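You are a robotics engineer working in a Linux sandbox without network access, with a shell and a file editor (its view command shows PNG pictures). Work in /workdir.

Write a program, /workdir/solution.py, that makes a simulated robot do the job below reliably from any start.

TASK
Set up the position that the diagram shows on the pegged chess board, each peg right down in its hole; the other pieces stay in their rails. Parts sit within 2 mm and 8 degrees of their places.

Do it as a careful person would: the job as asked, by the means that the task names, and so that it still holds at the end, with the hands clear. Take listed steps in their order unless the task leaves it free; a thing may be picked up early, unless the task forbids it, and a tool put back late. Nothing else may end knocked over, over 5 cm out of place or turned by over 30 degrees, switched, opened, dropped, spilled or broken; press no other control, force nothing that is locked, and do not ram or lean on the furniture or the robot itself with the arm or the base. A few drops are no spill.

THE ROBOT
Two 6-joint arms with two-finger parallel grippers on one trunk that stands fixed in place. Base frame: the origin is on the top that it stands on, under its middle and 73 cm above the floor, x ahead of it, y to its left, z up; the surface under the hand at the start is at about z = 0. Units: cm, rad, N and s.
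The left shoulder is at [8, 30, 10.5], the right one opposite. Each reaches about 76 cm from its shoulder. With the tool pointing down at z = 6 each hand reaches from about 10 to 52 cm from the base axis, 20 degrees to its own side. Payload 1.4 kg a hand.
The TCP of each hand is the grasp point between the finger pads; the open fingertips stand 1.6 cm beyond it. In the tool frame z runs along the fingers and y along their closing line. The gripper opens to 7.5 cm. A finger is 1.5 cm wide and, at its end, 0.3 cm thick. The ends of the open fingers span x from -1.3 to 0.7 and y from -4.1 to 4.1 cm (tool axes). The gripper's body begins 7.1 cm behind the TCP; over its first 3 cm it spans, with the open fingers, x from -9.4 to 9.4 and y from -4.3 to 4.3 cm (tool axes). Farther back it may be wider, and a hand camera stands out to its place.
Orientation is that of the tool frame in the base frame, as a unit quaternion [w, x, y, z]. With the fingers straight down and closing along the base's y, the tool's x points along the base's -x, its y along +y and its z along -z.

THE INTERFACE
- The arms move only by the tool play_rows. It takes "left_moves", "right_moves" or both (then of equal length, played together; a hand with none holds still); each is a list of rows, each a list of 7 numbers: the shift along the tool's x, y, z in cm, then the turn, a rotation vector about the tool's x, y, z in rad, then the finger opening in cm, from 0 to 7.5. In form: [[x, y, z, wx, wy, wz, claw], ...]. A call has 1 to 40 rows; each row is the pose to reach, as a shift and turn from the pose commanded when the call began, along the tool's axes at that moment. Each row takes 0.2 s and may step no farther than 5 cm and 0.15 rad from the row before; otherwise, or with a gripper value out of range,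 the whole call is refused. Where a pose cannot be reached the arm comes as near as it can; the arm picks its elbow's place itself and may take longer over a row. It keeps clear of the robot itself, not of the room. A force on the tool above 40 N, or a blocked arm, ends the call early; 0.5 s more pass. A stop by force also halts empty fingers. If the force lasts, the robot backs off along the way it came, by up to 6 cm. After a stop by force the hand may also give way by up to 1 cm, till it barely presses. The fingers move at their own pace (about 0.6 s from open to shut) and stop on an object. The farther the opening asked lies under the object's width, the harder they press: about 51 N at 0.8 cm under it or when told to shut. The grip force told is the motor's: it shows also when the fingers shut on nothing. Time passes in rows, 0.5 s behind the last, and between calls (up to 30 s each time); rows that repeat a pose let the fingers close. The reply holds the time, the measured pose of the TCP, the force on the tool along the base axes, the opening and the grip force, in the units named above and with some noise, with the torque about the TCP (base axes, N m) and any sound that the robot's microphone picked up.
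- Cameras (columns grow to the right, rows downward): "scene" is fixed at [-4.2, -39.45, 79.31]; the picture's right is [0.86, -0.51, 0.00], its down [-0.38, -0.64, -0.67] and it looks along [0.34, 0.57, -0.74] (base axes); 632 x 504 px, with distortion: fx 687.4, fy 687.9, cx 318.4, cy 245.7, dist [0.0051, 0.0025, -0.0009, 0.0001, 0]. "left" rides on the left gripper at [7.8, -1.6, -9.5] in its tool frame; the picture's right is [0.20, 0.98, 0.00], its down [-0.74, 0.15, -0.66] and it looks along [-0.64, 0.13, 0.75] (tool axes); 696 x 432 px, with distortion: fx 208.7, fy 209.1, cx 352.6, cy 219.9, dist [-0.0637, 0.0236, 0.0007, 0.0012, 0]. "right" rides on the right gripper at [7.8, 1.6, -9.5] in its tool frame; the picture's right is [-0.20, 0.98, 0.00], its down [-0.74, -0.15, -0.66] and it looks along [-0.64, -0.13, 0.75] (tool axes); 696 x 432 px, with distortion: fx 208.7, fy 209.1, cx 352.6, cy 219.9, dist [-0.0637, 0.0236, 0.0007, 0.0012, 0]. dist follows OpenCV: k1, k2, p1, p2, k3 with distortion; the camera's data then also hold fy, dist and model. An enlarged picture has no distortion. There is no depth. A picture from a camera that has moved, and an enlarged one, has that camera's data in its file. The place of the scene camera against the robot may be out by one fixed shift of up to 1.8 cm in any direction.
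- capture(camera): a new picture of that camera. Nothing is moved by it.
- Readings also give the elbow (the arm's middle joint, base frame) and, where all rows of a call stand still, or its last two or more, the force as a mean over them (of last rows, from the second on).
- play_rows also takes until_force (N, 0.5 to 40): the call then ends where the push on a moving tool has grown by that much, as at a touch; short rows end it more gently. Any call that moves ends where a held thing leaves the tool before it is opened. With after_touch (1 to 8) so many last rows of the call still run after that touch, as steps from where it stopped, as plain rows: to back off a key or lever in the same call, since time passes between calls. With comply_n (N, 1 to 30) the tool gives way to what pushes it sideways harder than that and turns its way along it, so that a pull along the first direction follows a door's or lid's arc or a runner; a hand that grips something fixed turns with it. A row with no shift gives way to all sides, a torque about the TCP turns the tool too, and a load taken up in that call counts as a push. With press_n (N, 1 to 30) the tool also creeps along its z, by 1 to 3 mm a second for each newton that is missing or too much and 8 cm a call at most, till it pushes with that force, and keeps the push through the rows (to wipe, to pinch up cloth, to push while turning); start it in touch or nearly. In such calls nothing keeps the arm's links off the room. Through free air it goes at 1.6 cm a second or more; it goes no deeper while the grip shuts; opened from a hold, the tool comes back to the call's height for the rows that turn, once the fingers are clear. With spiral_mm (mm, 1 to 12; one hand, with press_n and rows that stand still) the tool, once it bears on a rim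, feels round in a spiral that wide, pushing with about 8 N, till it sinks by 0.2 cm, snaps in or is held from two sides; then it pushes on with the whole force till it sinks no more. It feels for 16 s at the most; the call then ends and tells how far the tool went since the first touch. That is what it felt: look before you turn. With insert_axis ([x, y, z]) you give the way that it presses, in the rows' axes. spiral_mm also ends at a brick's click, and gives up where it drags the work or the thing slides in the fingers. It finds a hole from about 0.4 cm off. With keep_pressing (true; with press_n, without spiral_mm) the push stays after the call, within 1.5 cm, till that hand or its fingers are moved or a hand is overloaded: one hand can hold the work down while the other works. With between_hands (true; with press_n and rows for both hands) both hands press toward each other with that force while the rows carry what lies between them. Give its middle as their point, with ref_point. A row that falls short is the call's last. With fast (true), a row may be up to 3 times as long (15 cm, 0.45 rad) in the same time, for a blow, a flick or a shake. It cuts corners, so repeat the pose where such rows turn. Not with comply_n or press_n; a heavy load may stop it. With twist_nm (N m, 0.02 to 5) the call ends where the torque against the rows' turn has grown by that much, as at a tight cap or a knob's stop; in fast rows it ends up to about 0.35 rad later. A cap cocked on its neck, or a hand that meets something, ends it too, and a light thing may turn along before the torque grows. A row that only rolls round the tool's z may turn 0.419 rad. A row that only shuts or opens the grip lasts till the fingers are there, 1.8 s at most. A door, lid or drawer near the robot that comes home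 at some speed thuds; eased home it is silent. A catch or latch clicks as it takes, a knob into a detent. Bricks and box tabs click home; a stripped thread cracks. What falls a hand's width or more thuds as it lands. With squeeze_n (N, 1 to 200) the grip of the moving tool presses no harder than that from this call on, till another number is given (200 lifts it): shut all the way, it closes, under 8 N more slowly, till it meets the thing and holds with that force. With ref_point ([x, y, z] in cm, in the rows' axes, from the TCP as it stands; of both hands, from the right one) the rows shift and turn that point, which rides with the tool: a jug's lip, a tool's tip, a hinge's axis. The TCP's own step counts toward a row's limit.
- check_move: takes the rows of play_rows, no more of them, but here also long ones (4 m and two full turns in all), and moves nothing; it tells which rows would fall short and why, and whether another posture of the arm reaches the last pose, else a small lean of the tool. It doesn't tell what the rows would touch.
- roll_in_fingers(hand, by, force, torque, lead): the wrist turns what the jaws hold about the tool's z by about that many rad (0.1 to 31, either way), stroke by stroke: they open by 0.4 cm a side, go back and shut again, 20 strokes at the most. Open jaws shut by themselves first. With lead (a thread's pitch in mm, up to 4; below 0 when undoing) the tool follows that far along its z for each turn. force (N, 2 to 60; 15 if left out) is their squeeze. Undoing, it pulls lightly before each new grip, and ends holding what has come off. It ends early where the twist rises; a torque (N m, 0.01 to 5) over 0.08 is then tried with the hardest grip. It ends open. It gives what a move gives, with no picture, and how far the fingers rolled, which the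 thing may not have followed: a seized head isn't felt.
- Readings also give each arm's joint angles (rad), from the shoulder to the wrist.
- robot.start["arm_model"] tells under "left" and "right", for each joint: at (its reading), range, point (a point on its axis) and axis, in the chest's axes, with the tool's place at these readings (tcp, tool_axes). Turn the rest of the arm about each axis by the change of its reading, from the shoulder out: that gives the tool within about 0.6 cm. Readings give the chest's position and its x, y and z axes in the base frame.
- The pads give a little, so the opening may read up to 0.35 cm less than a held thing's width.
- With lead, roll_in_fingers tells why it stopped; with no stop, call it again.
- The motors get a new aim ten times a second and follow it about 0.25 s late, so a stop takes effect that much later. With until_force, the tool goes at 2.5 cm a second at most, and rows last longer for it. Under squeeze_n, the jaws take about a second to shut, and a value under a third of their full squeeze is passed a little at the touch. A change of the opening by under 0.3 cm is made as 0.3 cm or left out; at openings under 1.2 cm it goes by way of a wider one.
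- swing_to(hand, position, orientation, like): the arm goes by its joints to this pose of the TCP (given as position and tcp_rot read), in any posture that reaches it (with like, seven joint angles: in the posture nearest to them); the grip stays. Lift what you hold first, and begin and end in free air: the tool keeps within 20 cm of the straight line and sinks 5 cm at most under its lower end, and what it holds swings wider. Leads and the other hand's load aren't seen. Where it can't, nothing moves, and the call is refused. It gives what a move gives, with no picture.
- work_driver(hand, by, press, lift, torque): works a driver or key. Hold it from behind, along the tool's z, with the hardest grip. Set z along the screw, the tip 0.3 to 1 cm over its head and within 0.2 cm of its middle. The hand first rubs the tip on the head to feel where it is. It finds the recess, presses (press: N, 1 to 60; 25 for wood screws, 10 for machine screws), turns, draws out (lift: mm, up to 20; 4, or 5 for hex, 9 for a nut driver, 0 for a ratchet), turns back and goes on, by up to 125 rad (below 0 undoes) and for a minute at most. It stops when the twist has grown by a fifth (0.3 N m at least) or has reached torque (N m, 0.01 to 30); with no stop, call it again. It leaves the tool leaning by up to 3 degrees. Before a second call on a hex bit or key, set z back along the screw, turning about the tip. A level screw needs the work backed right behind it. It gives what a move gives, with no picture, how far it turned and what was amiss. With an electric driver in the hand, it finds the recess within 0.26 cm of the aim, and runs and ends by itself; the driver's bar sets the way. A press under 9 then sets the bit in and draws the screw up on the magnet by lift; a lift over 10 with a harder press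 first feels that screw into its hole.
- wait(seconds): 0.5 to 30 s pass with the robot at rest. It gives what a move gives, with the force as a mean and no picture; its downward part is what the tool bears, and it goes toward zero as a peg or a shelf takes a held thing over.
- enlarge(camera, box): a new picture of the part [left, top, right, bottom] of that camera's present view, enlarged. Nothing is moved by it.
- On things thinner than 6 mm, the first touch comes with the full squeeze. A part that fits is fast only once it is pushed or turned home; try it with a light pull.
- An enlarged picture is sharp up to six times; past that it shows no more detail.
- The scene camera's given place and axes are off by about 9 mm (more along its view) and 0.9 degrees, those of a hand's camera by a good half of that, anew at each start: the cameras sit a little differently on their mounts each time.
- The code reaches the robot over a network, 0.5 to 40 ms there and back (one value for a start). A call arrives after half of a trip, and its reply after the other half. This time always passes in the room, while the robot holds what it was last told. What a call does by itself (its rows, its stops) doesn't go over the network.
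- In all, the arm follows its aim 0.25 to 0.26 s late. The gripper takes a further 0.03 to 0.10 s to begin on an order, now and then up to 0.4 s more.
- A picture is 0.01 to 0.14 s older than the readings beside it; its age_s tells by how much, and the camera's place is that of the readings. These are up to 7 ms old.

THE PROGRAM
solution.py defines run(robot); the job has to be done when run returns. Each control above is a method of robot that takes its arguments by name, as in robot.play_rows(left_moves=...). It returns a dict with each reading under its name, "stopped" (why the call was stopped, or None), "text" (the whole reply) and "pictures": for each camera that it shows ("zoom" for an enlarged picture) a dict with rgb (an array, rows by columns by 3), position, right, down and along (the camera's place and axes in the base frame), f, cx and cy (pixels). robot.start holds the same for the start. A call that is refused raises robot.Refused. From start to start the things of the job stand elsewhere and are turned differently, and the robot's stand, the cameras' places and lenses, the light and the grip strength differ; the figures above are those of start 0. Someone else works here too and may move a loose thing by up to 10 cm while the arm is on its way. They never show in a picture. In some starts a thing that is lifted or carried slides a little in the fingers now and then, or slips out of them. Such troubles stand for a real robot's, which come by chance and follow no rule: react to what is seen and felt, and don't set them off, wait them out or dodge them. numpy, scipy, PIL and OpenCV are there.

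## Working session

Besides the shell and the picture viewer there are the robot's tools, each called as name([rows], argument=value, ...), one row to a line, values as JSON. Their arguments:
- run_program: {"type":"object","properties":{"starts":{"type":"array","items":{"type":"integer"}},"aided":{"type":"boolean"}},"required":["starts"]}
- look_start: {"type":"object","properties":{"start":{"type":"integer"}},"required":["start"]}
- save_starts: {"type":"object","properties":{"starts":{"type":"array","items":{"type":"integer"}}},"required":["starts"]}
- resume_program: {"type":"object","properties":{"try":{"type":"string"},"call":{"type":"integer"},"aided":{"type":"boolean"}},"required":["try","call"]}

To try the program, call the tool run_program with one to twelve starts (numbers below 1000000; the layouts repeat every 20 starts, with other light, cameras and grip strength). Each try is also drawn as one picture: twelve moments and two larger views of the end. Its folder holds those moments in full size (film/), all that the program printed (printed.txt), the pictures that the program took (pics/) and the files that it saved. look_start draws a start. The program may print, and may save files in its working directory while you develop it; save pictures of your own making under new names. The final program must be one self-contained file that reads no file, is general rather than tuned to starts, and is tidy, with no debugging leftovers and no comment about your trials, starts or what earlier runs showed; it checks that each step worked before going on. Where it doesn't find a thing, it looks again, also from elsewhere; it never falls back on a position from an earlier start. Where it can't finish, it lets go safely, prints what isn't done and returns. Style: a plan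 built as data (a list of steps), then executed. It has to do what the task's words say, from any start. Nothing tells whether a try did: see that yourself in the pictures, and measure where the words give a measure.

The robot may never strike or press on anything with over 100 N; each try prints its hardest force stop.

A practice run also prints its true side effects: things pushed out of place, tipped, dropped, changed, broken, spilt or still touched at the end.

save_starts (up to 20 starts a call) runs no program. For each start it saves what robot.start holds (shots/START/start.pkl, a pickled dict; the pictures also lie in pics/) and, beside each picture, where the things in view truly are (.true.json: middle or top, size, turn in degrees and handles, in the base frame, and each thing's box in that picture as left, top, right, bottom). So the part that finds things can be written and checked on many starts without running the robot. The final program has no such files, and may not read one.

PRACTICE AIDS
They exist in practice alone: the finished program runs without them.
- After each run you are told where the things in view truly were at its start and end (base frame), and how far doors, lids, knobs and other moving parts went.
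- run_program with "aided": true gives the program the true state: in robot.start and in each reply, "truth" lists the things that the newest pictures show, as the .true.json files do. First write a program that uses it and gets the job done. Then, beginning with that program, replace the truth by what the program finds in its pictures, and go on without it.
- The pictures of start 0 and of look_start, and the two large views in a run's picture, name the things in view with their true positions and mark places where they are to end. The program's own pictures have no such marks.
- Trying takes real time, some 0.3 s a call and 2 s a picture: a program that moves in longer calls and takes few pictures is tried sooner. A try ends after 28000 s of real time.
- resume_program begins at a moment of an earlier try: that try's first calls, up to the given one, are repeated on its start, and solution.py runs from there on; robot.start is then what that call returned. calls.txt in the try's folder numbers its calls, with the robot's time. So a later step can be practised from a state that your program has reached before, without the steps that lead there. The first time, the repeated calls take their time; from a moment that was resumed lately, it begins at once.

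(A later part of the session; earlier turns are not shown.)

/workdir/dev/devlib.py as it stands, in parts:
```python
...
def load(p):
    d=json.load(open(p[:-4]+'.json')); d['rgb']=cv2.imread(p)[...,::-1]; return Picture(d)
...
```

```bash
cd /workdir/dev && cat p7_job.py p8_run.py
```

```text
# ---------------------------------------------------------------- the job

# Places of the left hand (base frame) with heading and lean; the right hand's are their mirror images.
REST = ((33, 40, 20), 20, 25)
LOOKOUTS = [((30, 17, 19), -40, 20), ((30, 27, 19), -20, 20), ((28, 6, 19), -55, 22), ((23, 20, 19), -30, 20),
            ((38, 12, 19), -35, 28)]
CARD = frame(turn([0, -np.radians(60), 0]), (25, 0, 11))  # about where the diagram leans behind the board

PREPARATION = [Step("rise", "left"), Step("rise", "right"), Step("rest", "right"),
               Step("survey", "left"), Step("check_fingers", "left"), Step("read_diagram", "left"),
               Step("name_pieces", "left"), Step("rest", "left"),
               Step("survey", "right"), Step("check_fingers", "right"), Step("name_pieces", "right")]


class Job:
    def __init__(self, robot):
        self.hands = {side: Hand(robot, side) for side in SIDES}
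        self.pieces, self.wanted, self.card, self.active = [], {}, None, "left"

    # ---- plans

    def other(self, hand):
        return self.hands["right" if hand.side == "left" else "left"]

    def obstacles(self, without=None):
        return Obstacles({piece: piece.pose for piece in self.pieces if piece is not without}, self.card)

    def duties(self):
        """Pairs of a square and the piece that has yet to go there; None where there is no such piece."""
        free = [piece for piece in self.pieces if self.wanted.get(piece.hole) != (piece.colour, piece.kind)]
        free.sort(key=lambda piece: piece.hole is not None)
        for square, name in self.wanted.items():
            if not any(piece.hole == square and (piece.colour, piece.kind) == name for piece in self.pieces):
                piece = next((piece for piece in free if (piece.colour, piece.kind) == name), None)
                free = [other for other in free if other is not piece]
                yield square, piece

    def moves_for(self, piece, square, poses):
        """One move, or two by way of a free square where no hand reaches both ends."""
        obstacles, pose = Obstacles({p: poses[p] for p in poses if p is not piece}, self.card), poses[piece]
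        holder = [hand for hand in self.hands.values() if hand.piece is piece]
        hands = holder or sorted(self.hands.values(), key=lambda hand: -hand.sign * pose[1, 3])
        for hand in hands:
            if move := best_move(hand, piece, pose, square, obstacles):
                return [move]
        free = [name for name in SQUARES if name not in self.wanted and obstacles.gap(SQUARES[name][None]) > 2.5]
        middle = (pose[:3, 3] + SQUARES[square]) / 2 - (4, 0, 0)
        for relay in sorted(free, key=lambda name: norm(SQUARES[name] - middle))[:16:3]:
            first = best_move(hands[0], piece, pose, relay, obstacles)
            second = first and best_move(self.other(hands[0]), piece, standing(relay, first.yaw), square, obstacles)
            if second:
                return [first, second]
        return []

    def plan(self, active):
        """The steps that are left. Each hand fills its far squares first, so that its view stays free."""
        def order(duty):
            square, piece = duty
            side = "left" if piece.pose[1, 3] > 0 else "right"
            return piece.hole is not None, side != active, SIDES[side] * SQUARES[square][1] - .4 * SQUARES[square][0]

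        steps, poses = [], {piece: piece.pose for piece in self.pieces}
        for square, piece in sorted((d for d in self.duties() if d[1] and d[1].pose is not None), key=order):
            for move in self.moves_for(piece, square, poses):
                log("plan", piece, move.side, move.hole, "cost %.1f lean %.0f" % (move.cost, np.degrees(np.arccos(-move.held[2, 2]))), np.degrees([yaw_of(p @ inv(move.held) @ frame(turn(UP * np.pi))) for p in (poses[piece], standing(move.hole, move.yaw))]))  #D
                if move.side != active:
                    steps += [Step("rest", active), Step("survey", move.side)]
                actions = ["pick", "carry", "insert", "release"][self.hands[move.side].piece is piece:]
                steps += [Step(action, move.side, (move,)) for action in actions]
                active, poses[piece] = move.side, standing(move.hole, move.yaw)
        return steps

    # ---- getting about

    def look(self, hand, needed=True):
        place = hand.see_board(trust=4)
        if place is None and needed:
            raise Trouble(f"the {hand.side} camera lost the board")
        if place is not None and hand.locate(place):
            raise Trouble("the board is not where it was")
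        return place is not None

    def go_over(self, hand, goal):
        """Travel to a safe height over a place, by way of a lookout if there is no straight way."""
        body, obstacles = hand.body(hand.width, hand.piece and hand.piece.kind, hand.held), self.obstacles(hand.piece)
        floor = 3.5 if hand.piece else 7.5
        for stop in (goal, hand.post(*LOOKOUTS[0]), goal):
            if way := route(hand, stop, body, obstacles, floor):
                start = hand.place
                hand.move(*[raised(start, h) for h in (.5, 1, 1.6) if h < way[0][2, 3] - start[2, 3]], *way)
                if stop is goal:
                    return
        raise Trouble(f"the {hand.side} hand finds no free way")

    def rise(self, hand):
        hand.send(between(hand.pose, frame(tool_rot(0, 20), hand.pose[:3, 3] + (-2, 0, 6)), 2.5))
        hand.pin_aim()

    def rest(self, hand):
        self.go_over(hand, hand.post(*REST))

    # ---- finding out

    def survey(self, hand):
        for post in LOOKOUTS:
            self.go_over(hand, hand.post(*post))
            if (place := hand.see_board(trust=0)) is not None:
                hand.locate(place)
                if not self.other(hand).fixes or norm(hand.board[:3, 3] - self.other(hand).board[:3, 3]) > 5:
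                    self.other(hand).assume(hand.board)
                return
        raise Trouble("the board is nowhere to be seen")

    def check_fingers(self, hand):
        for heading, lean in ((35, 25), (15, 30), (55, 22), (30, 15)):
            place = fingertips_at(np.array([0, 3 * hand.sign, 11]), -heading * hand.sign, lean)
            if hand.reaches(place):
                self.go_over(hand, place)
                if hand.find_fingers():
                    return self.look(hand)
        raise Trouble(f"the {hand.side} fingers can't be made out")

    def read_diagram(self, hand):
        """Read the card in close-ups, from further sides while any square is unclear."""
        squares = {}
        for heading in (10, 22, 0, 30, -10):
            card = CARD if self.card is None else self.card
            unread = diagram_points(set(SQUARES) - set(squares))
            self.go_over(hand, hand.vantage(apply(card, unread), -hand.sign * (heading + np.array([0, 8, -8])),
                                            (44, 50, 38), (18, 12, 24), (52, 56, 60, 48, 44)))
            pic = hand.capture()
            found = find_checker(pic, hand.view @ card, DIAGRAM_PITCH, hand.covers(pic), tilt=35)
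            self.card = inv(hand.view) @ found.pose if found else self.card
            for ranks in ("1234", "5678") if found else ():
                half = {square for square in SQUARES if square[1] in ranks}
                if half - set(squares):
                    pic = hand.close_up(apply(hand.view @ self.card, diagram_points(half)), 1.2)
                    if close := refine_checker(pic, hand.view @ self.card, DIAGRAM_PITCH):
                        squares |= read_squares(pic, close.pose, hand.covers(pic))
            if len(squares) == len(SQUARES):
                self.wanted = {square: name for square, name in sorted(squares.items()) if name}
                print("The diagram shows:", ", ".join(f"{c} {k} {square}" for square, (c, k) in self.wanted.items()))
                return
        raise Trouble("the diagram can't be read")

    def name_pieces(self, hand):
        """Tell the pieces in this hand's rail by their outlines, from further sides while any is in doubt."""
        seats = RAILS[hand.side]
        points = np.array([[seat, seat + 6 * UP] for seat in seats.values()])
        guesses = [(kind, 0) for kind in PROFILES] + [("knight", k * np.pi / 2) for k in (1, 2, 3)]
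        scores, shades = {hole: [] for hole in seats}, {hole: [] for hole in seats}
        for headings, elevations in (((80, 65, 50), (40, 45)), ((65, 50, 80), (30, 35)), ((50, 65, 80), (52, 47))):
            self.go_over(hand, hand.vantage(points.reshape(-1, 3), -hand.sign * np.array(headings), (19, 23, 27),
                                            elevations, (33, 26, 40, 20)))
            self.look(hand)
            for part in (np.s_[:3], np.s_[3:]):
                pic = hand.close_up(apply(hand.view, points[part].reshape(-1, 3)), 1.5)
                for hole in list(seats)[part]:
                    shades[hole].append(shade_at(pic, hand.view, HOLES[hole]))
                    dark = shades[hole][-1] < DARK
                    scores[hole].append([likeness(pic, kind, hand.view @ standing(hole, yaw), dark) for kind, yaw in guesses])
            ranks = np.sort([np.mean(score, 0) for score in scores.values()])
            log("  rail", np.array([np.mean(score, 0) for score in scores.values()]), np.array(list(shades.values())).T)  #D
            if (ranks[:, -1] - ranks[:, -2] > .1).all():
                break
        self.pieces = [piece for piece in self.pieces if piece.hole not in seats]
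        for hole, score in scores.items():
            kind, yaw = guesses[np.mean(score, 0).argmax()]
            if np.mean(score, 0).max() > .45:
                self.pieces.append(Piece("black" if np.mean(shades[hole]) < DARK else "white", kind, standing(hole, yaw), hole, yaw))
        log("  pieces", [str(p) for p in self.pieces])  #D

    def close_up(self, hand, piece, pose, margin):
        """An enlarged picture of a piece at about this pose, and what hides parts of it there."""
        pic = hand.close_up(apply(hand.view @ pose, np.vstack(piece_parts(piece.kind, True))), margin)
        covers = hand.covers(pic)
        for other in self.pieces:
            if other is not piece and other.pose is not None:
                middle = apply(hand.view @ other.pose, 2 * UP)
                if 3 < middle[2] and norm(middle) < norm(apply(hand.view @ pose, 2 * UP)):
                    covers += hulls_of(pic, [np.vstack(piece_parts(other.kind))], hand.view @ other.pose)
        return pic, covers

    def measure(self, hand, piece, seat, reach, sigma):
        """The pose of a piece that stands within `reach` cm of a seat, or None."""
        pic, covers = self.close_up(hand, piece, seat, reach + .2)
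        match = find_outline(pic, piece_parts(piece.kind), [hand.view @ seat], piece.dark, reach, sigma, covers)
        change = inv(seat) @ inv(hand.view) @ match.pose  #D
        log("    measure", piece, "support %.2f E %.1f" % match[1:], "at", (seat @ change)[:3, 3], "off", (seat @ change)[:3, 3] - seat[:3, 3], np.degrees(turn_of(change)))  #D
        dev_fit(pic, piece_parts(piece.kind), match.pose, covers, f"{piece.kind} {match.support:.2f} {match.evidence:.1f}")  #D
        return inv(hand.view) @ match.pose if match.support > PLAIN else None

    def measure_held(self, hand, peg=True):
        """Measure how the piece lies in the fingers, and give its pose.

        Its distance from the camera is known better than its outline tells, unless it has slid or pivoted."""
        piece = hand.piece
        if hand.width < .5:
            raise Trouble(f"{piece} is out of the fingers")
        pic, covers = self.close_up(hand, piece, hand.place @ hand.held, .7)
        eye = inv(hand.fingers)[:3, 3]
        sightline = hand.fingers @ frame(turn([0, np.arctan2(-eye[0], -eye[2]), 0]))
        held = inv(sightline) @ hand.fingers @ hand.held
        parts = [apply(held, part) for part in piece_parts(piece.kind, peg)]
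        slides = [nudged(sightline, [0, np.radians(pivot), 0, 0, 0, depth])
                  for pivot, depth in product(range(-40, 41, 8), (-.6, 0, .6))]
        match = find_outline(pic, parts, [sightline], piece.dark, .15, [.03, .03, .03, .2, .1, .03], covers)
        slid = find_outline(pic, parts, slides, piece.dark, 1.2, [.03, .1, .03, .4, .1, .4], covers, tries=3)
        log("    held %.2f %.1f" % match[1:], (inv(sightline) @ match.pose)[:3, 3], np.degrees(turn_of(inv(sightline) @ match.pose)), "slid %.2f %.1f" % slid[1:], (inv(sightline) @ slid.pose)[:3, 3], np.degrees(turn_of(inv(sightline) @ slid.pose)), "w", hand.width)  #D
        if slid.evidence > match.evidence + (.7 if norm(match.pose[:3, 3] - sightline[:3, 3]) < .15 else 0):
            log("    SLID")  #D
            match = slid
        dev_fit(pic, parts, match.pose, covers, f"{piece.kind} {match.support:.2f} {match.evidence:.1f}")  #D
        if match.support < PLAIN:
            raise Trouble(f"{piece} can't be made out in the fingers")
        hand.held = inv(hand.fingers) @ match.pose @ held
        return hand.place @ hand.held

    # ---- moving a piece

    def sight(self, hand, piece, seat):
        """Fix the hand's place by the board or, where that is out of view, by the piece that stands before it."""
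        by_board = self.look(hand, needed=False)
        reach = .5 if by_board else 1.8
        pose = self.measure(hand, piece, seat, reach, [.01 if by_board else .03] * 3 + [reach / 2] * 3)
        if pose is None:
            raise Trouble(f"{piece} is not in its hole")
        if not by_board:
            hand.locate(frame(None, seat[:3, 3] - pose[:3, 3]) @ hand.place)

    def pick(self, hand, move):
        piece, seat = move.piece, move.piece.pose
        place = seat @ inv(move.held)
        if hand.opening != OPENING:
            hand.grip(OPENING)
        self.go_over(hand, place)
        self.sight(hand, piece, seat)
        entry = raised(place, piece_balls(piece.kind)[-1, 2] + .9 - GRIP_HEIGHT[piece.kind])
        hand.move(entry)
        hand.adjust(entry, FINGERTIP, .2)
        hand.move(place, step=1)
        for _ in range(3):
            hand.adjust(place, FINGERTIP, .1)
            self.sight(hand, piece, seat)
            miss = norm(apply(hand.place, FINGERTIP) - apply(place, FINGERTIP))
            if miss < .2:
                break
        if miss > .5:
            raise Trouble(f"the fingers don't get down to {piece}")
        hand.grip(0)
        if not .6 < hand.width < 2.5:
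            raise Trouble(f"the fingers missed {piece}")
        hand.piece, hand.held, piece.hole = piece, inv(hand.place) @ seat, None
        self.measure_held(hand, peg=False)

    def carry(self, hand, move):
        self.go_over(hand, raised(standing(move.hole, move.yaw), 2) @ inv(hand.held))
        self.look(hand)
        self.measure_held(hand)

    def align(self, hand, seat):
        """Bring the peg's tip just over the hole."""
        hand.move(raised(seat, 1.9) @ inv(hand.held), step=1.5)
        hover = raised(seat, 1.2)
        for slack in (.1, .12, .12, .16, .2, .2):
            self.look(hand)
            miss = apply(self.measure_held(hand), PEG_TIP) - apply(hover, PEG_TIP)
            log("    peg miss", miss)  #D
            if norm(miss[:2]) < slack and miss[2] < .25:
                return
            hand.adjust(hover @ inv(hand.held), apply(hand.held, PEG_TIP), .06)

    def press_in(self, hand, seat, forces):
        """Lower the peg and press it home, harder while it stands proud; tells whether it went in."""
        for force in forces:
            goal = seat @ inv(hand.held)
            hand.move(goal, step=.25)
            log("    lowered", (hand.place @ hand.held)[:3, 3] - seat[:3, 3], hand.force)  #D
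            hand.bear_down(hand.reading_at(goal), force)
            log("    pressed", force, (hand.place @ hand.held)[:3, 3] - seat[:3, 3], np.degrees(turn_of(inv(goal) @ hand.place)), hand.force)  #D
            hand.relax()
            self.look(hand)
            pose = self.measure_held(hand, peg=False)
            height = self.height_of(hand, pose, seat)
            log("    height %.2f" % height)  #D
            if not .15 < height < .65:
                break
        return height < .3 and norm(pose[:3, 3] - seat[:3, 3]) < .5 and pose[2, 2] > .99

    @staticmethod
    def learn_from_touch(hand):
        """A peg that missed its hole stands on the board, which tells its distance from the camera."""
        eye, tip = inv(hand.view)[:3, 3], apply(hand.place @ hand.held, PEG_TIP)
        if abs(tip[2]) < .4:
            hand.held = inv(hand.place) @ frame(None, (tip - eye) * tip[2] / (eye[2] - tip[2])) @ hand.place @ hand.held

    def insert(self, hand, move):
        seat = standing(move.hole, move.yaw)
        for _ in range(4):
            self.align(hand, seat)
            if self.press_in(hand, seat, (3, 7, 14)):
                return
            self.learn_from_touch(hand)
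            hand.move(raised(hand.place, 1.3), step=.5)
        raise Trouble(f"the peg of {move.piece} doesn't go into {move.hole}")

    def release(self, hand, move):
        piece, seat = move.piece, standing(move.hole, move.yaw)
        for force in (8, 16, None):
            hand.grip(OPENING)
            hand.piece, piece.hole, piece.pose = None, move.hole, seat
            self.look(hand)
            pose = self.measure(hand, piece, seat, .6, [.03, .03, .05, .04, .04, .3])
            height = np.inf if pose is None else self.height_of(hand, pose, seat)
            log("  released", piece, "height %.2f" % height)  #D
            if height < .12:
                return
            if pose is None or not force:
                raise Trouble(f"{piece} is not right down in {move.hole}")
            hand.grip(0)
            hand.piece, hand.held = piece, inv(hand.place) @ raised(seat, height)
            self.press_in(hand, seat, [force])

    @staticmethod
    def height_of(hand, pose, seat):
        """How high a piece stands in its hole: where the camera's ray to its foot passes the hole's axis."""
        eye = inv(hand.view)[:3, 3]
        ray = pose[:3, 3] - eye
        return eye[2] + ray[2] * ((seat[:2, 3] - eye[:2]) @ ray[:2]) / (ray[:2] @ ray[:2]) - seat[2, 3]

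    # ---- running

    def execute(self, steps):
        for step in steps:
            log("STEP", step.action, step.side, *[f"{m.piece} {m.hole}" for m in step.details])  #D
            self.active = step.side
            getattr(self, step.action)(self.hands[step.side], *step.details)

    def recover(self, hand):
        hand.failures.append(hand.place)
        if hand.piece and hand.width < .5:
            hand.piece.pose, hand.piece = None, None
        hand.relax()
        if not hand.piece:
            hand.grip(max(OPENING, hand.width))
        for height in (9, 7, 5):
            place = raised(hand.place, max(height - apply(hand.place, FINGERTIP)[2], 0))
            if hand.reaches(place, 0):
                hand.move(place, step=1)
                break
        hand.pin_aim()
        self.survey(hand)


def run(robot):
    robot = Spy(robot)  #D
    job = Job(robot)
    try:
        job.execute(PREPARATION)
        for _ in range(6):
            try:
                job.execute(job.plan(job.active))
                break
            except Trouble as trouble:
                print("Trouble:", trouble)
                log("TROUBLE", trouble)  #D
                job.recover(job.hands[job.active])
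        job.execute([Step("rest", job.active)])
    except Exception:  #D
        traceback.print_exc()  #D
    for square, piece in job.duties():
        print("Not done:", *job.wanted[square], "on", square)
    dev_end()  #D
```

```bash
cd /workdir/dev && cat p1_geometry.py p2_shapes.py p6_plan.py dev_head.py
```

```text
"""Set up the position of the diagram card on the pegged chess board.

The hand cameras do the measuring: the checker pattern gives a hand's true pose over the board, and the outlines
of the fingers and pieces tell where these are. Lengths are in cm. The board's frame has its origin in the middle
of the playing surface, x toward the eighth rank, y toward the a-file and z up.
"""
from collections import namedtuple
from dataclasses import dataclass
from functools import cache, cached_property
from itertools import product

import cv2
import numpy as np
from numpy.linalg import inv, norm
from scipy.ndimage import maximum_filter
from scipy.optimize import least_squares
from scipy.spatial.distance import cdist
from scipy.spatial.transform import Rotation

UP = np.array([0.0, 0.0, 1.0])
BEARINGS = 16
PADDING = 130


class Trouble(Exception):
    """A step did not work."""


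# ---------------------------------------------------------------- geometry

def frame(rot=None, pos=(0, 0, 0)):
    out = np.eye(4)
    if rot is not None:
        out[:3, :3] = rot
    out[:3, 3] = pos
    return out


def turn(vec):
    return cv2.Rodrigues(np.asarray(vec, float))[0]


def turn_of(pose):
    return Rotation.from_matrix(pose[:3, :3]).as_rotvec()


def yaw_of(pose):
    return np.arctan2(pose[1, 0], pose[0, 0])


def apply(pose, points):
    return np.asarray(points, float) @ pose[:3, :3].T + pose[:3, 3]


def nudged(pose, motion):
    """The pose after three turns and three shifts in its own frame."""
    return pose @ frame(turn(motion[:3]), motion[3:])


def raised(pose, height):
    return frame(None, UP * height) @ pose


def between(a, b, step, angle=0.1):
    """Poses from a (left out) to b, at most a step and an angle apart."""
    shift, spin = b[:3, 3] - a[:3, 3], turn_of(inv(a) @ b)
    n = int(np.ceil(max(norm(shift) / step, norm(spin) / angle, 1)))
    return [frame(a[:3, :3] @ turn(spin * t), a[:3, 3] + shift * t) for t in np.arange(1, n + 1) / n]


def tool_rot(heading, lean):
    """Fingers down and leaning forward by `lean` degrees, toward `heading` degrees."""
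    return turn(UP * np.radians(heading)) @ turn([0, -np.radians(lean), 0]) @ np.diag([-1.0, 1.0, -1.0])


def plane_grid(xs, ys):
    x, y = np.meshgrid(xs, ys, indexing="ij")
    return np.stack([x, y, np.zeros_like(x)], -1)


def box_points(*spans):
    return np.array(list(product(*spans)), float)


class Picture:
    """One picture with its lens. Points are given in the camera's frame."""

    def __init__(self, data):
        self.rgb = np.asarray(data["rgb"], np.float32)
        self.grey = np.ascontiguousarray(self.rgb[..., :2].mean(-1))
        self.size = np.array(self.rgb.shape[1::-1])
        axes = np.column_stack([data["right"], data["down"], data["along"]])
        self.pose = frame(Rotation.from_matrix(axes).as_matrix(), data["position"])
        self.f = np.array([data["f"], data.get("fy", data["f"])], float)
        self.c = np.array([data["cx"], data["cy"]], float)
        self.dist = np.array(data.get("dist", np.zeros(5)), float)
        self.likeness = {}

    def project(self, points):
        z = np.maximum(points[..., 2], 1e-3)
        x, y = np.clip(points[..., 0] / z, -3, 3), np.clip(points[..., 1] / z, -3, 3)
        k1, k2, p1, p2, k3 = self.dist
        r2 = x * x + y * y
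        gain = 1 + r2 * (k1 + r2 * (k2 + r2 * k3))
        u = x * gain + 2 * p1 * x * y + p2 * (r2 + 2 * x * x)
        v = y * gain + p1 * (r2 + 2 * y * y) + 2 * p2 * x * y
        return np.stack([u, v], -1) * self.f + self.c

    def shows(self, pixels, border=4):
        return ((pixels > border) & (pixels < self.size - 1 - border)).all(-1)

    def sample(self, points, image):
        """Values of the image at a 2-D array of points; NaN outside it."""
        uv = self.project(points).astype(np.float32)
        return cv2.remap(image, uv[..., 0], uv[..., 1], cv2.INTER_LINEAR,
                         borderMode=cv2.BORDER_CONSTANT, borderValue=(np.nan,) * 3)

    @cached_property
    def slopes(self):
        """The change of each colour from pixel to pixel, as a share of its level around there."""
        light = (self.rgb / 255) ** 1.6
        soft, level = cv2.GaussianBlur(light, (0, 0), 1), cv2.GaussianBlur(light, (0, 0), 5) + .025
        return [cv2.Sobel(soft, -1, *d, ksize=3) / 13 / level for d in ((1, 0), (0, 1))]

    def edges(self, pixels, normals, dark):
        """How strongly the colour steps across an outline, at a 2-D array of pixels."""
        uv = pixels.astype(np.float32)
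        gx, gy = (cv2.remap(g, uv[..., 0], uv[..., 1], cv2.INTER_LINEAR) for g in self.slopes)
        return edge_strength(gx * normals[..., :1] + gy * normals[..., 1:], dark)

    def outline_maps(self, dark):
        """For each bearing of an outline's normal, how much each pixel looks like such an outline (padded)."""
        if dark not in self.likeness:
            gx, gy = self.slopes
            full, maps = edge_strength(np.hypot(gx, gy), False), []
            for a in np.arange(BEARINGS) * 2 * np.pi / BEARINGS:
                gain = edge_strength(gx * np.float32(np.cos(a)) + gy * np.float32(np.sin(a)), dark)
                like = gain / (gain + .02) * np.minimum(gain / (full + 1e-6), 1) ** 6
                maps.append(np.pad(cv2.dilate(like, np.ones((3, 3))), PADDING))
            self.likeness[dark] = maps
        return self.likeness[dark]


def edge_strength(step, dark):
    """A dark body only gives steps toward a brighter outside."""
    if dark:
        step = np.maximum(step, 0)
    return np.sqrt(np.einsum("...i,...i", step, step)) / 1.5


# ---------------------------------------------------------------- the chess set and the gripper

SIDES = {"left": 1, "right": -1}
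PITCH = 3.0
BOARD_TOP = 3.3
RAIL_TOP = -0.2
MAT_TOP = -2.4
DIAGRAM_PITCH = 3.2
DARK = .42
SQUARES = {f"{file}{r + 1}": np.array([r - 3.5, 3.5 - f, 0]) * PITCH for f, file in enumerate("abcdefgh") for r in range(8)}
RAILS = {side: {f"{side} rail {k + 1}": np.array([4.6 * k - 11.5, 20.5 * sign - 1.4 * (-1) ** k, RAIL_TOP]) for k in range(6)}
         for side, sign in SIDES.items()}
HOLES = SQUARES | RAILS["left"] | RAILS["right"]
PEG = [(.14, -.9), (.29, -.68), (.3, 0)]
PEG_TIP = np.array([0, 0, -.9])
FOOT = [(1.045, 0), (1.045, .35)]
# Turned profiles as (radius, height).
PROFILES = {
    "pawn": FOOT + [(.61, .88), (.6, 1.65), (.8, 1.77), (.5, 1.98), (.69, 2.3), (.7, 2.68), (.42, 3.08)],
    "rook": FOOT + [(.78, .85), (.72, 2.38), (.92, 2.58), (.92, 3.38), (.85, 3.68)],
    "knight": FOOT + [(.81, .91)],
    "bishop": FOOT + [(.65, .9), (.57, 2.15), (.84, 2.27), (.45, 2.6), (.69, 2.97), (.62, 3.5), (.16, 4.08),
                      (.24, 4.27), (.1, 4.5)],
    "queen": FOOT + [(.7, .88), (.58, 2.8), (.91, 2.95), (.56, 3.25), (.92, 4.35), (.42, 4.5), (.2, 4.88)],
    "king": FOOT + [(.72, .9), (.6, 3.0), (.94, 3.17), (.58, 3.47), (.86, 4.47), (.3, 4.68), (.18, 4.7), (.18, 5.8)],
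}
# Height of the fingertips over a piece's underside.
GRIP_HEIGHT = {"pawn": 1.1, "rook": 1.7, "knight": 1.7, "bishop": 1.3, "queen": 2.3, "king": 2.3}
# The knight's neck and head, seen from the side, as (forward, height).
KNIGHT = [[(-.77, .91), (.68, .91), (.17, 2.72), (-.93, 2.9)],
          [(-.93, 2.9), (-.8, 3.65), (-.3, 4.22), (1.19, 3.06), (1.15, 2.64), (1.05, 2.55)]]
# A finger's cross-sections in the tool's frame: z, back x, front x, inner and outer y.
FINGER = [(1.6, -.5, .58, 0, .14), (1.47, -.68, .68, 0, .17), (-.5, -2.55, .78, .05, .51), (-5.5, -7.5, 1.0, .2, 2.8)]
FINGERTIP = np.array([0, 0, 1.6])
PALM = box_points((-9.4, 1.2), (-4.6, 4.6), (-5.5, -9))


def lathe(profile, sides=24):
    a = np.arange(sides) * 2 * np.pi / sides
    rings = [np.column_stack([r * np.cos(a), r * np.sin(a), np.full(sides, z)]) for r, z in profile]
    return [np.vstack(pair) for pair in zip(rings, rings[1:])]


@cache
def piece_parts(kind, peg=False):
    """A piece as convex parts, with the origin in the middle of its underside."""
    parts = lathe(PROFILES[kind]) + (lathe(PEG, 12) if peg else [])
    if kind == "knight":
        parts += [np.array([(x, y, z) for x, z in side for y in (-.52, .52)]) for side in KNIGHT]
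    return parts


@cache
def piece_balls(kind):
    """A piece as balls that hold it: rows of x, y, z and radius."""
    radii, heights = np.array(PROFILES[kind] + ([(.95, 2), (1.2, 3), (.7, 4.2)] if kind == "knight" else [])).T
    levels = np.linspace(.2, heights[-1] - .3, 8)
    return np.array([(0, 0, z, max(.55, np.interp(z + np.linspace(-.4, .4, 9), heights, radii).max())) for z in levels])


def finger_parts(opening, sections):
    return [np.vstack([box_points((back, front), s * (opening / 2 + np.array([inner, outer])), (z,))
                       for z, back, front, inner, outer in sections]) for s in (1, -1)]


def gripper_points(opening, camera):
    """Points on those parts of the gripper that can meet a piece."""
    table = np.array(FINGER)[::-1].T
    points = [box_points(np.linspace(-9.4, 2, 12), np.linspace(-4.3, 4.3, 9), (-7.1,)),
              camera + box_points(*[(-1.3, 0, 1.3)] * 3)]
    for z in np.linspace(-5.5, 1.6, 12):
        back, front, _, outer = (np.interp(z, table[0], row) for row in table[1:])
        points.append(box_points(np.linspace(back, front, 5), (-opening / 2 - outer, opening / 2 + outer), (z,)))
    return np.vstack(points)


# ---------------------------------------------------------------- outlines

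Hull = namedtuple("Hull", "corners pixels normals lengths")
# support is how much an outline lies on edges, from 0 to 1; evidence is its length in cm times that, beyond chance.
Match = namedtuple("Match", "pose support evidence")
CHANCE, PLAIN = .35, .52
SPACING = 3.0


def hulls_of(pic, parts, pose):
    hulls = []
    for corners in parts:
        uv = pic.project(apply(pose, corners))
        order = cv2.convexHull(uv.astype(np.float32), clockwise=False, returnPoints=False)[:, 0]
        edge = np.roll(uv[order], -1, 0) - uv[order]
        lengths = np.maximum(norm(edge, axis=1), 1e-6)
        hulls.append(Hull(corners[order], uv[order], edge[:, ::-1] * (1, -1) / lengths[:, None], lengths))
    return hulls


def depth_in(hull, pixels):
    """How far pixels lie inside a hull (negative outside)."""
    return ((hull.pixels * hull.normals).sum(1) - pixels @ hull.normals.T).min(-1)


def in_sight(pic, pixels, covers, spare):
    clear = pic.shows(pixels, spare)
    for cover in covers:
        clear &= depth_in(cover, pixels) < -spare
    return clear


def outline(pic, parts, pose, covers=(), spacing=SPACING):
    """Points of a body's visible outline, in its own frame, and their outward normals in the picture."""
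    hulls = hulls_of(pic, parts, pose)
    points, normals = [], []
    for hull in hulls:
        ends = np.cumsum(hull.lengths)
        s = np.arange(spacing / 2, min(ends[-1], 4000), spacing)
        i = np.searchsorted(ends, s)
        t = ((ends[i] - s) / hull.lengths[i])[:, None]
        p = hull.corners[i] * t + np.roll(hull.corners, -1, 0)[i] * (1 - t)
        pixels = pic.project(apply(pose, p))
        keep = in_sight(pic, pixels, covers, 3)
        for other in hulls:
            if other is not hull:
                keep &= depth_in(other, pixels + .3 * hull.normals[i]) < 0
        points.append(p[keep])
        normals.append(hull.normals[i][keep])
    return np.vstack(points), np.vstack(normals)


def search_outline(pic, parts, guesses, dark, reach, covers=()):
    """Guessed poses, each slid across the picture by up to `reach` cm to where it fits best; the best come first."""
    matches, maps = [Match(guesses[0], 0.0, -np.inf)], pic.outline_maps(dark)
    for pose in guesses:
        points, normals = outline(pic, parts, pose, covers)
        if len(points) < 20:
            continue
        count, few = len(points), np.s_[::max(1, len(points) // 120)]
        points, normals = apply(pose, points[few]), normals[few]
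        scale = pic.f[0] / points[:, 2].mean()
        r = min(int(reach * scale), PADDING)
        corners = np.round(pic.project(points)).astype(int) + PADDING - r
        bearings = np.round(np.arctan2(normals[:, 1], normals[:, 0]) * BEARINGS / 2 / np.pi).astype(int)
        support = sum(maps[b][v:v + 2 * r + 1, u:u + 2 * r + 1] for (u, v), b in zip(corners, bearings)) / len(points)
        v, u = np.unravel_index(support.argmax(), support.shape)
        slid = frame(None, np.array([u - r, v - r, 0]) / scale) @ pose
        matches.append(Match(slid, support[v, u], (support[v, u] - CHANCE) * count * SPACING / scale))
    return sorted(matches, key=lambda match: -match.evidence)


def fit_outline(pic, parts, pose, dark, sigma, covers=(), prior=None):
    """Pull a body's pose in the camera's frame onto the picture's edges; also gives the share of its outline found.

    sigma tells how far the body may be from the prior, for the three turns and three shifts in its own frame.
    Blur makes a bright body look a little wider and a dark one narrower, so that halo is fitted along."""
    prior, stiffness, share = pose if prior is None else prior, np.r_[sigma, .5] ** -2.0, 0.0
    halo = -.1 if dark else .6
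    for reach in (6, 4, 3, 2.5, 2.5):
        points, normals = outline(pic, parts, pose, covers)
        if len(points) < 20:
            return pose, 0.0
        pixels = pic.project(apply(pose, points))
        offsets = np.arange(-reach, reach + .1, .25)
        gain = pic.edges(pixels[:, None] + (offsets[:, None] + halo) * normals[:, None], normals[:, None], dark)
        gain = np.where(gain >= maximum_filter(gain, (1, 5)), gain, 0)
        gain[:, [0, -1]] = 0
        at = (gain / (gain + .03) * np.exp(-.5 * (offsets / reach) ** 2)).argmax(1)
        trust, seen = np.clip((gain[np.arange(len(at)), at] - .008) / .025, 0, 1), offsets[at]
        jac = np.column_stack([((pic.project(apply(nudged(pose, d), points)) - pixels) * normals).sum(1) * 1e3
                               for d in np.eye(6) * 1e-3] + [np.ones(len(points))])
        away = inv(prior) @ pose
        away, step = np.r_[turn_of(away), away[:3, 3], 0], np.zeros(7)
        for _ in range(6):
            w = trust / (1 + (3.5 * (seen - jac @ step) / reach) ** 2) ** 2 / 6
            step = np.linalg.solve(jac.T @ (jac * w[:, None]) + np.diag(stiffness), jac.T @ (w * seen) - stiffness * away)
        pose, share = nudged(pose, step[:6]), float((trust * (abs(seen - jac @ step) < 1.3)).mean())
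    return pose, share


def find_outline(pic, parts, guesses, dark, reach, sigma, covers=(), tries=1):
    """The best match after fitting the likeliest of some guessed poses."""
    fits = [fit_outline(pic, parts, match.pose, dark, sigma, covers)[0]
            for match in search_outline(pic, parts, guesses, dark, reach, covers)[:tries]]
    return search_outline(pic, parts, fits, dark, 0, covers)[0]


def likeness(pic, kind, pose, dark):
    """How much the thing at about this pose looks like a piece of this kind, from 0 to 1."""
    guess, support, _ = search_outline(pic, piece_parts(kind), [pose], dark, .35)[0]
    return (support + fit_outline(pic, piece_parts(kind), guess, dark, [.01] * 3 + [.25] * 3)[1]) / 2


def shade_at(pic, view, seat):
    """How bright the piece on a seat is, against the brighter things in the picture."""
    stem = apply(view, seat + np.linspace(.5, 2.5, 9)[:, None] * UP)
    return np.nanmedian(pic.sample(stem[None], pic.grey)) / np.percentile(pic.grey, 90)


# ---------------------------------------------------------------- planning

Step = namedtuple("Step", "action side details", defaults=((),))
Move = namedtuple("Move", "cost side piece held hole yaw")

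OPENING = 3.4
HEADINGS = range(-120, 121, 15)
LEAN_COSTS = {15: .6, 22: 0, 28: 0, 35: 0}
TURN_COSTS = {"knight": 12, "king": 5}


def apart(yaw, other):
    return abs((yaw - other + np.pi) % (2 * np.pi) - np.pi)


class Obstacles:
    """The pieces and the card, to keep clear of."""

    def __init__(self, poses, card):
        balls = [np.column_stack([apply(pose, piece_balls(piece.kind)[:, :3]), piece_balls(piece.kind)[:, 3]])
                 for piece, pose in poses.items() if pose is not None]
        self.balls, self.card = np.vstack(balls + [[(0, 0, -99, 0)]]), card

    def gap(self, points):
        gap = (cdist(points, self.balls[:, :3]) - self.balls[:, 3]).min()
        return gap if self.card is None else min(gap, apply(inv(self.card), points)[:, 2].min())


def stance_cost(hand, place, spot, obstacles):
    """How awkward it is to work on a spot from a place, for reach, room and sight; infinite if it can't be done."""
    body = hand.body(OPENING)
    gap = min(obstacles.gap(apply(raised(place, height), body)) for height in (0, 1, 2, 3))
    if gap < .25 or not hand.reaches(raised(place, 3.5)) or not hand.reaches(place, 0):
        return np.inf
    view, reading = hand.fingers @ inv(place), hand.reading_at(place)
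    sight = obstacles.gap(np.linspace(inv(view)[:3, 3], spot, 15))
    crossings_seen = plain_nodes(hand.lens, view, PITCH, hand.covers(hand.lens, OPENING)).sum()
    stretched = not hand.reaches(raised(place, 7))
    sideways = apart(yaw_of(reading) + np.pi, hand.kin.bearing(reading[:3, 3]))
    failures = sum(norm(other[:3, 3] - place[:3, 3]) < 2 and norm(turn_of(inv(other) @ place)) < .35
                   for other in hand.failures)
    return (4 * np.exp(-gap / .5) + 2 * np.exp(-max(sight, 0) / .7) + 4 * np.exp(-crossings_seen / 9)
            + .7 * stretched + .3 * sideways ** 2 + 3 * failures)


def grip_cost(piece, askew):
    """A knight is best held between muzzle and mane, else squarely by its flat sides; any other grip turns it."""
    side_on = abs(np.sin(askew))
    return 0 if piece.kind != "knight" or side_on > .8 else 1 if side_on < .1 else np.inf


def best_move(hand, piece, pose, hole, obstacles):
    """The least awkward way for this hand to bring a piece from a pose to a hole, turning it little; or None."""
    yaw, spots, options = yaw_of(pose), (pose[:3, 3], HOLES[hole]), []
    if hand.piece is piece:
        for spin in np.radians(np.arange(-180, 180, 15)):
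            cost = stance_cost(hand, standing(hole, yaw + spin) @ inv(hand.held), spots[1], obstacles)
            options.append((cost, hand.held, yaw + spin))
    for lean, lean_cost in () if hand.piece is piece else LEAN_COSTS.items():
        places = [{h: fingertips_at(spot + GRIP_HEIGHT[piece.kind] * UP, h, lean) for h in HEADINGS} for spot in spots]
        picks, puts = ({h: stance_cost(hand, place, spot, obstacles) for h, place in stances.items()}
                       for spot, stances in zip(spots, places))
        for a, b in product(HEADINGS, repeat=2):
            cost = picks[a] + puts[b] + lean_cost + grip_cost(piece, yaw - np.radians(a))
            options.append((cost, inv(places[0][a]) @ pose, yaw + np.radians(b - a)))
    moves = [Move(cost + TURN_COSTS.get(piece.kind, 2) * apart(end, piece.facing), hand.side, piece, held, hole, end)
             for cost, held, end in options if cost < np.inf]
    blocked = []
    for move in sorted(moves, key=lambda move: move.cost):
        places = [end @ inv(move.held) for end in [standing(hole, move.yaw)] + [pose] * (hand.piece is not piece)]
        if not any(np.allclose(place, other, atol=1e-6) for place in places for other in blocked):
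            if not (newly := [place for place in places if not hand.clears_body(place)]):
                return move
            blocked += newly
    return None


def route(hand, goal, body, obstacles, floor):
    """Places that lead up and across to above a goal, or None. They dip where the arm doesn't reach that high."""
    def clear(place, height, gap):
        points = apply(place, body)
        return points[:, 2].min() > height and obstacles.gap(points) > gap

    line = [hand.place] + between(hand.place, goal, 2)
    for top in np.arange(min(line[0][2, 3], goal[2, 3]), 25, .5):
        way = [raised(place, max(top - place[2, 3], 0)) for place in line]
        if all(clear(place, floor, 1.7) for place in way):
            break
    for k, place in enumerate(way):
        way[k] = next((raised(place, -dip) for dip in np.arange(0, 12, .5) if hand.reaches(raised(place, -dip), 0)), None)
        if way[k] is None or not clear(way[k], 1.5, .8):
            return None
    return way
import pickle, time, traceback
np.set_printoptions(precision=2, suppress=True, linewidth=170)
LOG = open('log.txt', 'w'); REC = []; JOINTS = []; FITS = []; NOW = [0, 0]
def log(*a): print('%5.0f' % NOW[0], *a, file=LOG, flush=True)
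def dev_note(arm, r):
    arm.force = np.array(r[arm.side + '_force']); NOW[0] = r['time_s']
    if hasattr(arm, 'aim'):
        JOINTS.append((arm.side, r['time_s'], arm.q, arm.aim, arm.force, np.array(r[arm.side + '_moment']), arm.width))
    extra = [l for l in r['text'].split('\n') if not l.startswith(('left_', 'right_', 'chest', 'time_s', 'truth')) and 'stops so far' not in l and 'joints allow' not in l and l.strip()]
    if extra or r['stopped']: log('   !!', r['stopped'], extra)
def dev_pic(hand, d):
    d = dict(d); d['rgb'] = cv2.imencode('.jpg', np.asarray(d['rgb']), [1, 97])[1]
    REC.append(dict(side=hand.side, t=NOW[0], pic=d, view=hand.view, fingers=hand.fingers, width=hand.width, held=hand.held, truth=TRUTH[0], piece=hand.piece and (hand.piece.colour, hand.piece.kind)))
def dev_fit(pic, parts, pose, covers, tag):
    im = pic.rgb[..., ::-1].astype(np.uint8).copy()
    p, n = outline(pic, parts, pose, covers, spacing=6)
    for u in pic.project(apply(pose, p)):
        cv2.circle(im, (int(u[0] * 8), int(u[1] * 8)), 9, (255, 0, 255), -1, cv2.LINE_AA, 3)
    cv2.putText(im, '%d t%.0f %s' % (len(FITS), NOW[0], tag), (4, 24), 0, .8, (0, 255, 0), 2)
    FITS.append(cv2.resize(im, None, fx=.5, fy=.5, interpolation=cv2.INTER_AREA))
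def dev_end():
    pickle.dump(dict(rec=REC, joints=JOINTS), open('rec.pkl', 'wb'))
    for k in range(0, len(FITS), 30):
        ims = FITS[k:k + 30]; H = max(i.shape[0] for i in ims); W = max(i.shape[1] for i in ims)
        M = np.zeros((-(-len(ims) // 5) * H, 5 * W, 3), np.uint8)
        for j, i in enumerate(ims): M[j // 5 * H:j // 5 * H + i.shape[0], j % 5 * W:j % 5 * W + i.shape[1]] = i
        cv2.imwrite('fits%d.jpg' % (k // 30), M)
TRUTH = [None]
class Spy:
    def __init__(s, robot): s._r = robot; TRUTH[0] = robot.start.get('truth')
    def __getattr__(s, k):
        f = getattr(s._r, k)
        if k not in ('capture', 'enlarge', 'play_rows', 'swing_to', 'wait'): return f
        def g(**kw):
            r = f(**kw)
            if r.get('truth'): TRUTH[0] = r['truth']
            return r
        return g
```

```bash
cd /workdir/runs && ls -d 013* && for s in 21 28; do echo == $s; grep -n -B14 -A10 "missed" 013_start$s/log.txt | head -60 | cut -c1-220; done
```

```text
013_start20
013_start21
013_start22
013_start24
013_start28
013_start32
== 21
214-  193 STEP release left the white king g2
215-  195     crossings 29
216-  195     look left tip [-7.14 -7.09  2.24] jump [0.02 0.01 0.  ] [ 0.01 -0.02 -0.01] F [-0.3  1.8 -0.7] w 3.4
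217-  195     measure the white king support 0.77 E 8.4 at [-7.46 -7.46  0.03] off [0.04 0.04 0.03] [0.3  0.54 0.76]
218-  195   released the white king height 0.05
219-  195 STEP pick left the white knight f4
220-  201     crossings 15
221-  201     look left tip [11.48 21.97  8.84] jump [ 0.11 -0.17  0.38] [-0.24 -1.27  0.01] F [-6.6  0.5 -2.9] w 3.4
222-  201     measure the white knight support 0.89 E 7.1 at [11.49 22.   -0.02] off [-0.01  0.1   0.18] [ 0.1   0.15 -0.08]
223-  205       settle [3.3, 2.3, 1.0]
224-  207       settle [1.6, 1.0]
225-  207     crossings 10
226-  207     look left tip [11.51 21.93  1.63] jump [-0.01  0.06 -0.03] [ 0.12 -0.04 -0.24] F [0.5 0.5 3. ] w 3.4
227-  207     measure the white knight support 0.83 E 6.3 at [11.46 21.99 -0.11] off [-0.04  0.09  0.09] [0.23 0.26 0.03]
228:  209 TROUBLE the fingers missed the white knight
229-  218     crossings 36
230-  218     look left tip [-5.38 21.92 13.38] jump [0.1  0.08 0.01] [-0.06  0.6   0.05] F [ 3.6 -0.5  2.4] w 3.4
231-  218 plan the white knight left f4 cost 4.1 lean 22 [-30. -30.]
232-  218 plan the white rook left d1 cost 1.3 lean 22 [15. 15.]
233-  218 plan the white pawn left b3 cost 0.7 lean 22 [-15. -15.]
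234-  218 STEP pick left the white knight f4
235-  225     crossings 16
236-  225     look left tip [11.24 21.81  8.26] jump [-0.1  -0.15  0.06] [-0.08 -0.49  0.27] F [-6.7  1.5 -3.9] w 3.4
237-  225     measure the white knight support 0.24 E -1.5 at [11.86 22.3   0.2 ] off [0.36 0.4  0.4 ] [ 0.01  0.03 -0.  ]
238-  225 TROUBLE the white knight is not in its hole
== 28
71-   46 plan the black pawn right g6 cost 0.9 lean 22 [45. 45.]
72-   46 plan the white king left g2 cost 0.4 lean 22 [-30. -30.]
73-   46 plan the white knight left f4 cost 1.2 lean 22 [-30. -30.]
74-   46 plan the white rook left d1 cost 1.2 lean 22 [0. 0.]
75-   46 plan the white pawn left b3 cost 0.7 lean 22 [0. 0.]
76-   46 STEP pick right the black king c7
77-   58     crossings 44
78-   58     look right tip [ -2.11 -21.89   7.99] jump [ 0.25 -0.05  0.03] [-0.34 -0.05  0.73] F [3.1 0.5 2.3] w 3.36
79-   58     measure the black king support 0.68 E 7.0 at [ -2.31 -21.83  -0.18] off [-0.01  0.07  0.02] [-0.01  0.1   0.02]
80-   60       settle [0.5]
81-   63       settle [1.5, 0.9]
82-   63     crossings 30
83-   63     look right tip [ -2.34 -21.92   2.13] jump [ 0.05 -0.04  0.06] [ 0.01  0.04 -0.02] F [ 0.1 -1.4  1.8] w 3.36
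84-   63     measure the black king support 0.71 E 6.6 at [ -2.34 -21.86  -0.16] off [-0.04  0.04  0.04] [-0.14  0.05  0.01]
85:   65 TROUBLE the fingers missed the black king
86-   72     crossings 44
87-   72     look right tip [ -5.73 -21.67  13.66] jump [-0.07  0.09 -0.12] [ 0.01  0.36 -0.57] F [-2.7 -2.1 -4. ] w 3.39
88-   72 plan the black king right c7 cost 3.8 lean 35 [60. 60.]
89-   72 plan the black bishop right e6 cost 1.0 lean 22 [15. 15.]
90-   72 plan the black pawn right g6 cost 0.9 lean 22 [45. 45.]
91-   72 plan the white king left g2 cost 0.4 lean 22 [-30. -30.]
92-   72 plan the white knight left f4 cost 1.2 lean 22 [-30. -30.]
93-   72 plan the white rook left d1 cost 1.2 lean 22 [0. 0.]
94-   72 plan the white pawn left b3 cost 0.7 lean 22 [0. 0.]
95-   72 STEP pick right the black king c7
```

```bash
cd /workdir/runs && python - <<'E'
import pickle, numpy as np
np.set_printoptions(precision=2,suppress=True,linewidth=170)
for s,t0,t1 in ((21,204,219),(28,60,73)):
    d=pickle.load(open(f'013_start{s}/rec.pkl','rb'))
    print(s)
    for j in d['joints']:
        if t0<=j[1]<=t1: print(j[0],j[1],'w',j[6],j[4],j[3][:3,3])
# all grip closings
import glob
for f in sorted(glob.glob('013_*/rec.pkl')):
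    d=pickle.load(open(f,'rb'));J=d['joints']
    out=[]
    for a,b,c in zip(J,J[1:],J[2:]):
        if a[6]>3.2 and b[6]<3.1 and a[0]==b[0]: out.append((round(b[1]-a[1],2),b[6],c[6]))
    print(f,out)
    out=[]
    for a,b,c in zip(J,J[1:],J[2:]):
        if a[6]<2.6 and b[6]>a[6]+.2 and a[0]==b[0]: out.append((round(b[1]-a[1],2),b[6],c[6]))
    print('  open',out)
E
grep -n "" 013_start28/calls.txt | sed -n 50,62p | cut -c1-250
```

```text
21
left 204.0 w 3.4 [ 3.4 -1.4  1.1] [46.72 17.12 10.41]
left 204.9 w 3.4 [ 5.4 -1.2  1.7] [46.14 17.63 10.61]
left 206.4 w 3.4 [0.  0.6 1.8] [46.33 17.16  6.13]
left 207.4 w 3.4 [0.5 0.5 3. ] [46.59 17.25  6.33]
left 209.3 w 0.0 [-2.2  0.2  0.5] [46.59 17.25  6.33]
left 210.2 w 0.0 [ 1.   0.2 -0.7] [46.6  17.31  7.32]
left 211.7 w 3.4 [0.9 0.1 0.3] [46.6  17.31  7.32]
left 214.3 w 3.4 [-5.   0.8 -3. ] [46.68 17.28 14.52]
left 215.0 w 3.4 [-4.5  1.1 -3.2] [46.68 17.28 14.52]
left 218.0 w 3.4 [ 3.6 -0.5  2.4] [29.14 17.35 18.91]
28
right 60.0 w 3.36 [3.8 0.3 2.5] [ 32.92 -17.3   11.02]
right 61.9 w 3.36 [ 0.8 -0.3  2.3] [ 32.79 -17.3    6.27]
right 62.8 w 3.36 [ 0.1 -1.4  1.8] [ 32.99 -17.23   6.67]
right 64.8 w 0.0 [ 1.1 -1.3  2.8] [ 32.99 -17.23   6.67]
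right 65.7 w 0.0 [ 0.1 -0.6 -0.4] [ 33.2  -17.35   7.23]
right 67.1 w 3.39 [-0.9 -1.2  0. ] [ 33.2  -17.35   7.23]
right 69.4 w 3.39 [ 0.  -0.4 -3.3] [ 33.17 -17.36  14.64]
right 70.1 w 3.39 [-0.3  0.  -3. ] [ 33.17 -17.36  14.64]
right 72.0 w 3.39 [-2.7 -2.1 -4. ] [ 30.05 -17.02  19.11]
013_start20/rec.pkl [(2.0, 1.68, 1.68), (2.1, 1.53, 1.53), (1.9, 1.41, 1.41), (2.0, 1.71, 1.71), (1.8, 2.34, 2.34), (1.9, 1.71, 1.71), (2.1, 1.41, 1.41)]
  open [(2.2, 3.36, 3.36), (2.2, 3.42, 3.42), (2.2, 3.42, 3.42), (2.1, 3.42, 3.42), (1.8, 3.42, 3.42), (2.1, 3.42, 3.42), (2.1, 3.42, 3.42)]
013_start21/rec.pkl [(2.4, 1.68, 1.68), (2.0, 1.52, 1.52), (2.1, 1.44, 1.44), (2.0, 1.52, 1.52), (1.9, 0.0, 0.0)]
  open [(2.1, 3.4, 3.4), (2.2, 3.44, 3.44), (2.2, 3.44, 3.44), (2.2, 3.4, 3.4), (1.5, 3.4, 3.4)]
013_start22/rec.pkl [(1.9, 1.71, 1.71), (2.0, 1.51, 1.51), (2.1, 1.4, 1.4), (1.9, 1.71, 1.71), (1.9, 2.32, 2.3), (1.9, 1.71, 1.68), (1.9, 1.43, 1.43)]
  open [(2.2, 3.42, 3.42), (2.2, 3.42, 3.42), (2.2, 3.42, 3.42), (2.1, 3.39, 3.39), (2.1, 3.42, 3.42), (2.1, 3.39, 3.39), (2.2, 3.42, 3.42)]
013_start24/rec.pkl [(1.9, 1.69, 1.69), (1.9, 1.51, 1.51), (1.8, 1.4, 1.4), (2.0, 1.69, 1.69), (1.9, 2.3, 2.3), (1.9, 1.69, 1.69), (1.9, 1.4, 1.4)]
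  open [(2.1, 3.38, 3.38), (2.2, 3.42, 3.42), (2.2, 3.42, 3.42), (2.1, 3.38, 3.38), (2.1, 3.42, 3.42), (2.3, 3.38, 3.38), (2.2, 3.42, 3.42)]
013_start28/rec.pkl [(2.0, 0.0, 0.0)]
  open [(1.4, 3.39, 3.39)]
013_start32/rec.pkl [(1.9, 1.68, 1.68), (2.0, 1.52, 1.52)]
  open [(2.1, 3.4, 3.4)]
50:50 52.0 s check_move
51:51 52.0 s check_move
52:52 53.0 s check_move
53:53 53.0 s check_move
54:54 54.0 s check_move
55:55 54.0 s check_move
56:56 55.5 s play_rows
57:57 58.3 s play_rows
58:58 58.3 s capture
59:59 58.7 s enlarge
60:60 60.0 s play_rows
61:61 61.9 s play_rows
62:62 62.8 s play_rows
```

```bash
cd /workdir/runs && cat 013_start28/printed.txt | head -20; ls 013_start28 013_start28/film; ls 013_start28/pics | head -80 | tr '\n' ' '; sed -n 56,75p 013_start28/calls.txt
```

```text
The diagram shows: white pawn b3, black king c7, white rook d1, black bishop e6, white knight f4, white king g2, black pawn g6
Trouble: the fingers missed the black king
Trouble: the black king is not in its hole
Trouble: the black king is not in its hole
Trouble: the black king is not in its hole
Trouble: the black king is not in its hole
Trouble: the black king is not in its hole
Not done: white pawn on b3
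Not done: black king on c7
Not done: white rook on d1
Not done: black bishop on e6
Not done: white knight on f4
Not done: white king on g2
Not done: black pawn on g6
013_start28:
calls.txt
film
film.png
fits0.jpg
log.txt
pics
printed.txt
rec.pkl
solution.py

013_start28/film:
00_0s.png
01_13s.png
02_34s.png
03_46s.png
04_58s.png
05_69s.png
06_88s.png
07_99s.png
08_111s.png
09_125s.png
10_147s.png
11_157s.png
000_left.json 000_left.png 000_right.json 000_right.png 000_scene.json 000_scene.png 008_left.json 008_left.png 011_zoom.json 011_zoom.png 012_left.json 012_left.png 015_left.json 015_left.png 016_zoom.json 016_zoom.png 017_zoom.json 017_zoom.png 021_left.json 021_left.png 022_zoom.json 022_zoom.png 023_zoom.json 023_zoom.png 027_right.json 027_right.png 030_zoom.json 030_zoom.png 031_right.json 031_right.png 034_right.json 034_right.png 035_zoom.json 035_zoom.png 036_zoom.json 036_zoom.png 040_right.json 040_right.png 041_zoom.json 041_zoom.png 042_zoom.json 042_zoom.png 046_right.json 046_right.png 047_zoom.json 047_zoom.png 048_zoom.json 048_zoom.png 067_right.json 067_right.png 068_zoom.json 068_zoom.png 072_right.json 072_right.png 073_zoom.json 073_zoom.png 082_right.json 082_right.png 100_right.json 100_right.png 101_zoom.json 101_zoom.png 108_right.json 108_right.png 125_right.json 125_right.png 126_zoom.json 126_zoom.png 133_right.json 133_right.png 151_right.json 151_right.png 152_zoom.json 152_zoom.png 159_right.json 159_right.png 176_right.json 176_right.png 177_zoom.json 177_zoom.png 56 55.5 s play_rows
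57 58.3 s play_rows
58 58.3 s capture
59 58.7 s enlarge
60 60.0 s play_rows
61 61.9 s play_rows
62 62.8 s play_rows
63 62.8 s capture
64 63.3 s enlarge
65 64.8 s play_rows
66 65.7 s play_rows
67 67.1 s play_rows
68 69.4 s play_rows
69 70.1 s swing_to
70 72.0 s play_rows
71 72.1 s capture
72 73.3 s check_move
73 73.3 s check_move
74 74.3 s check_move
75 74.3 s check_move
```

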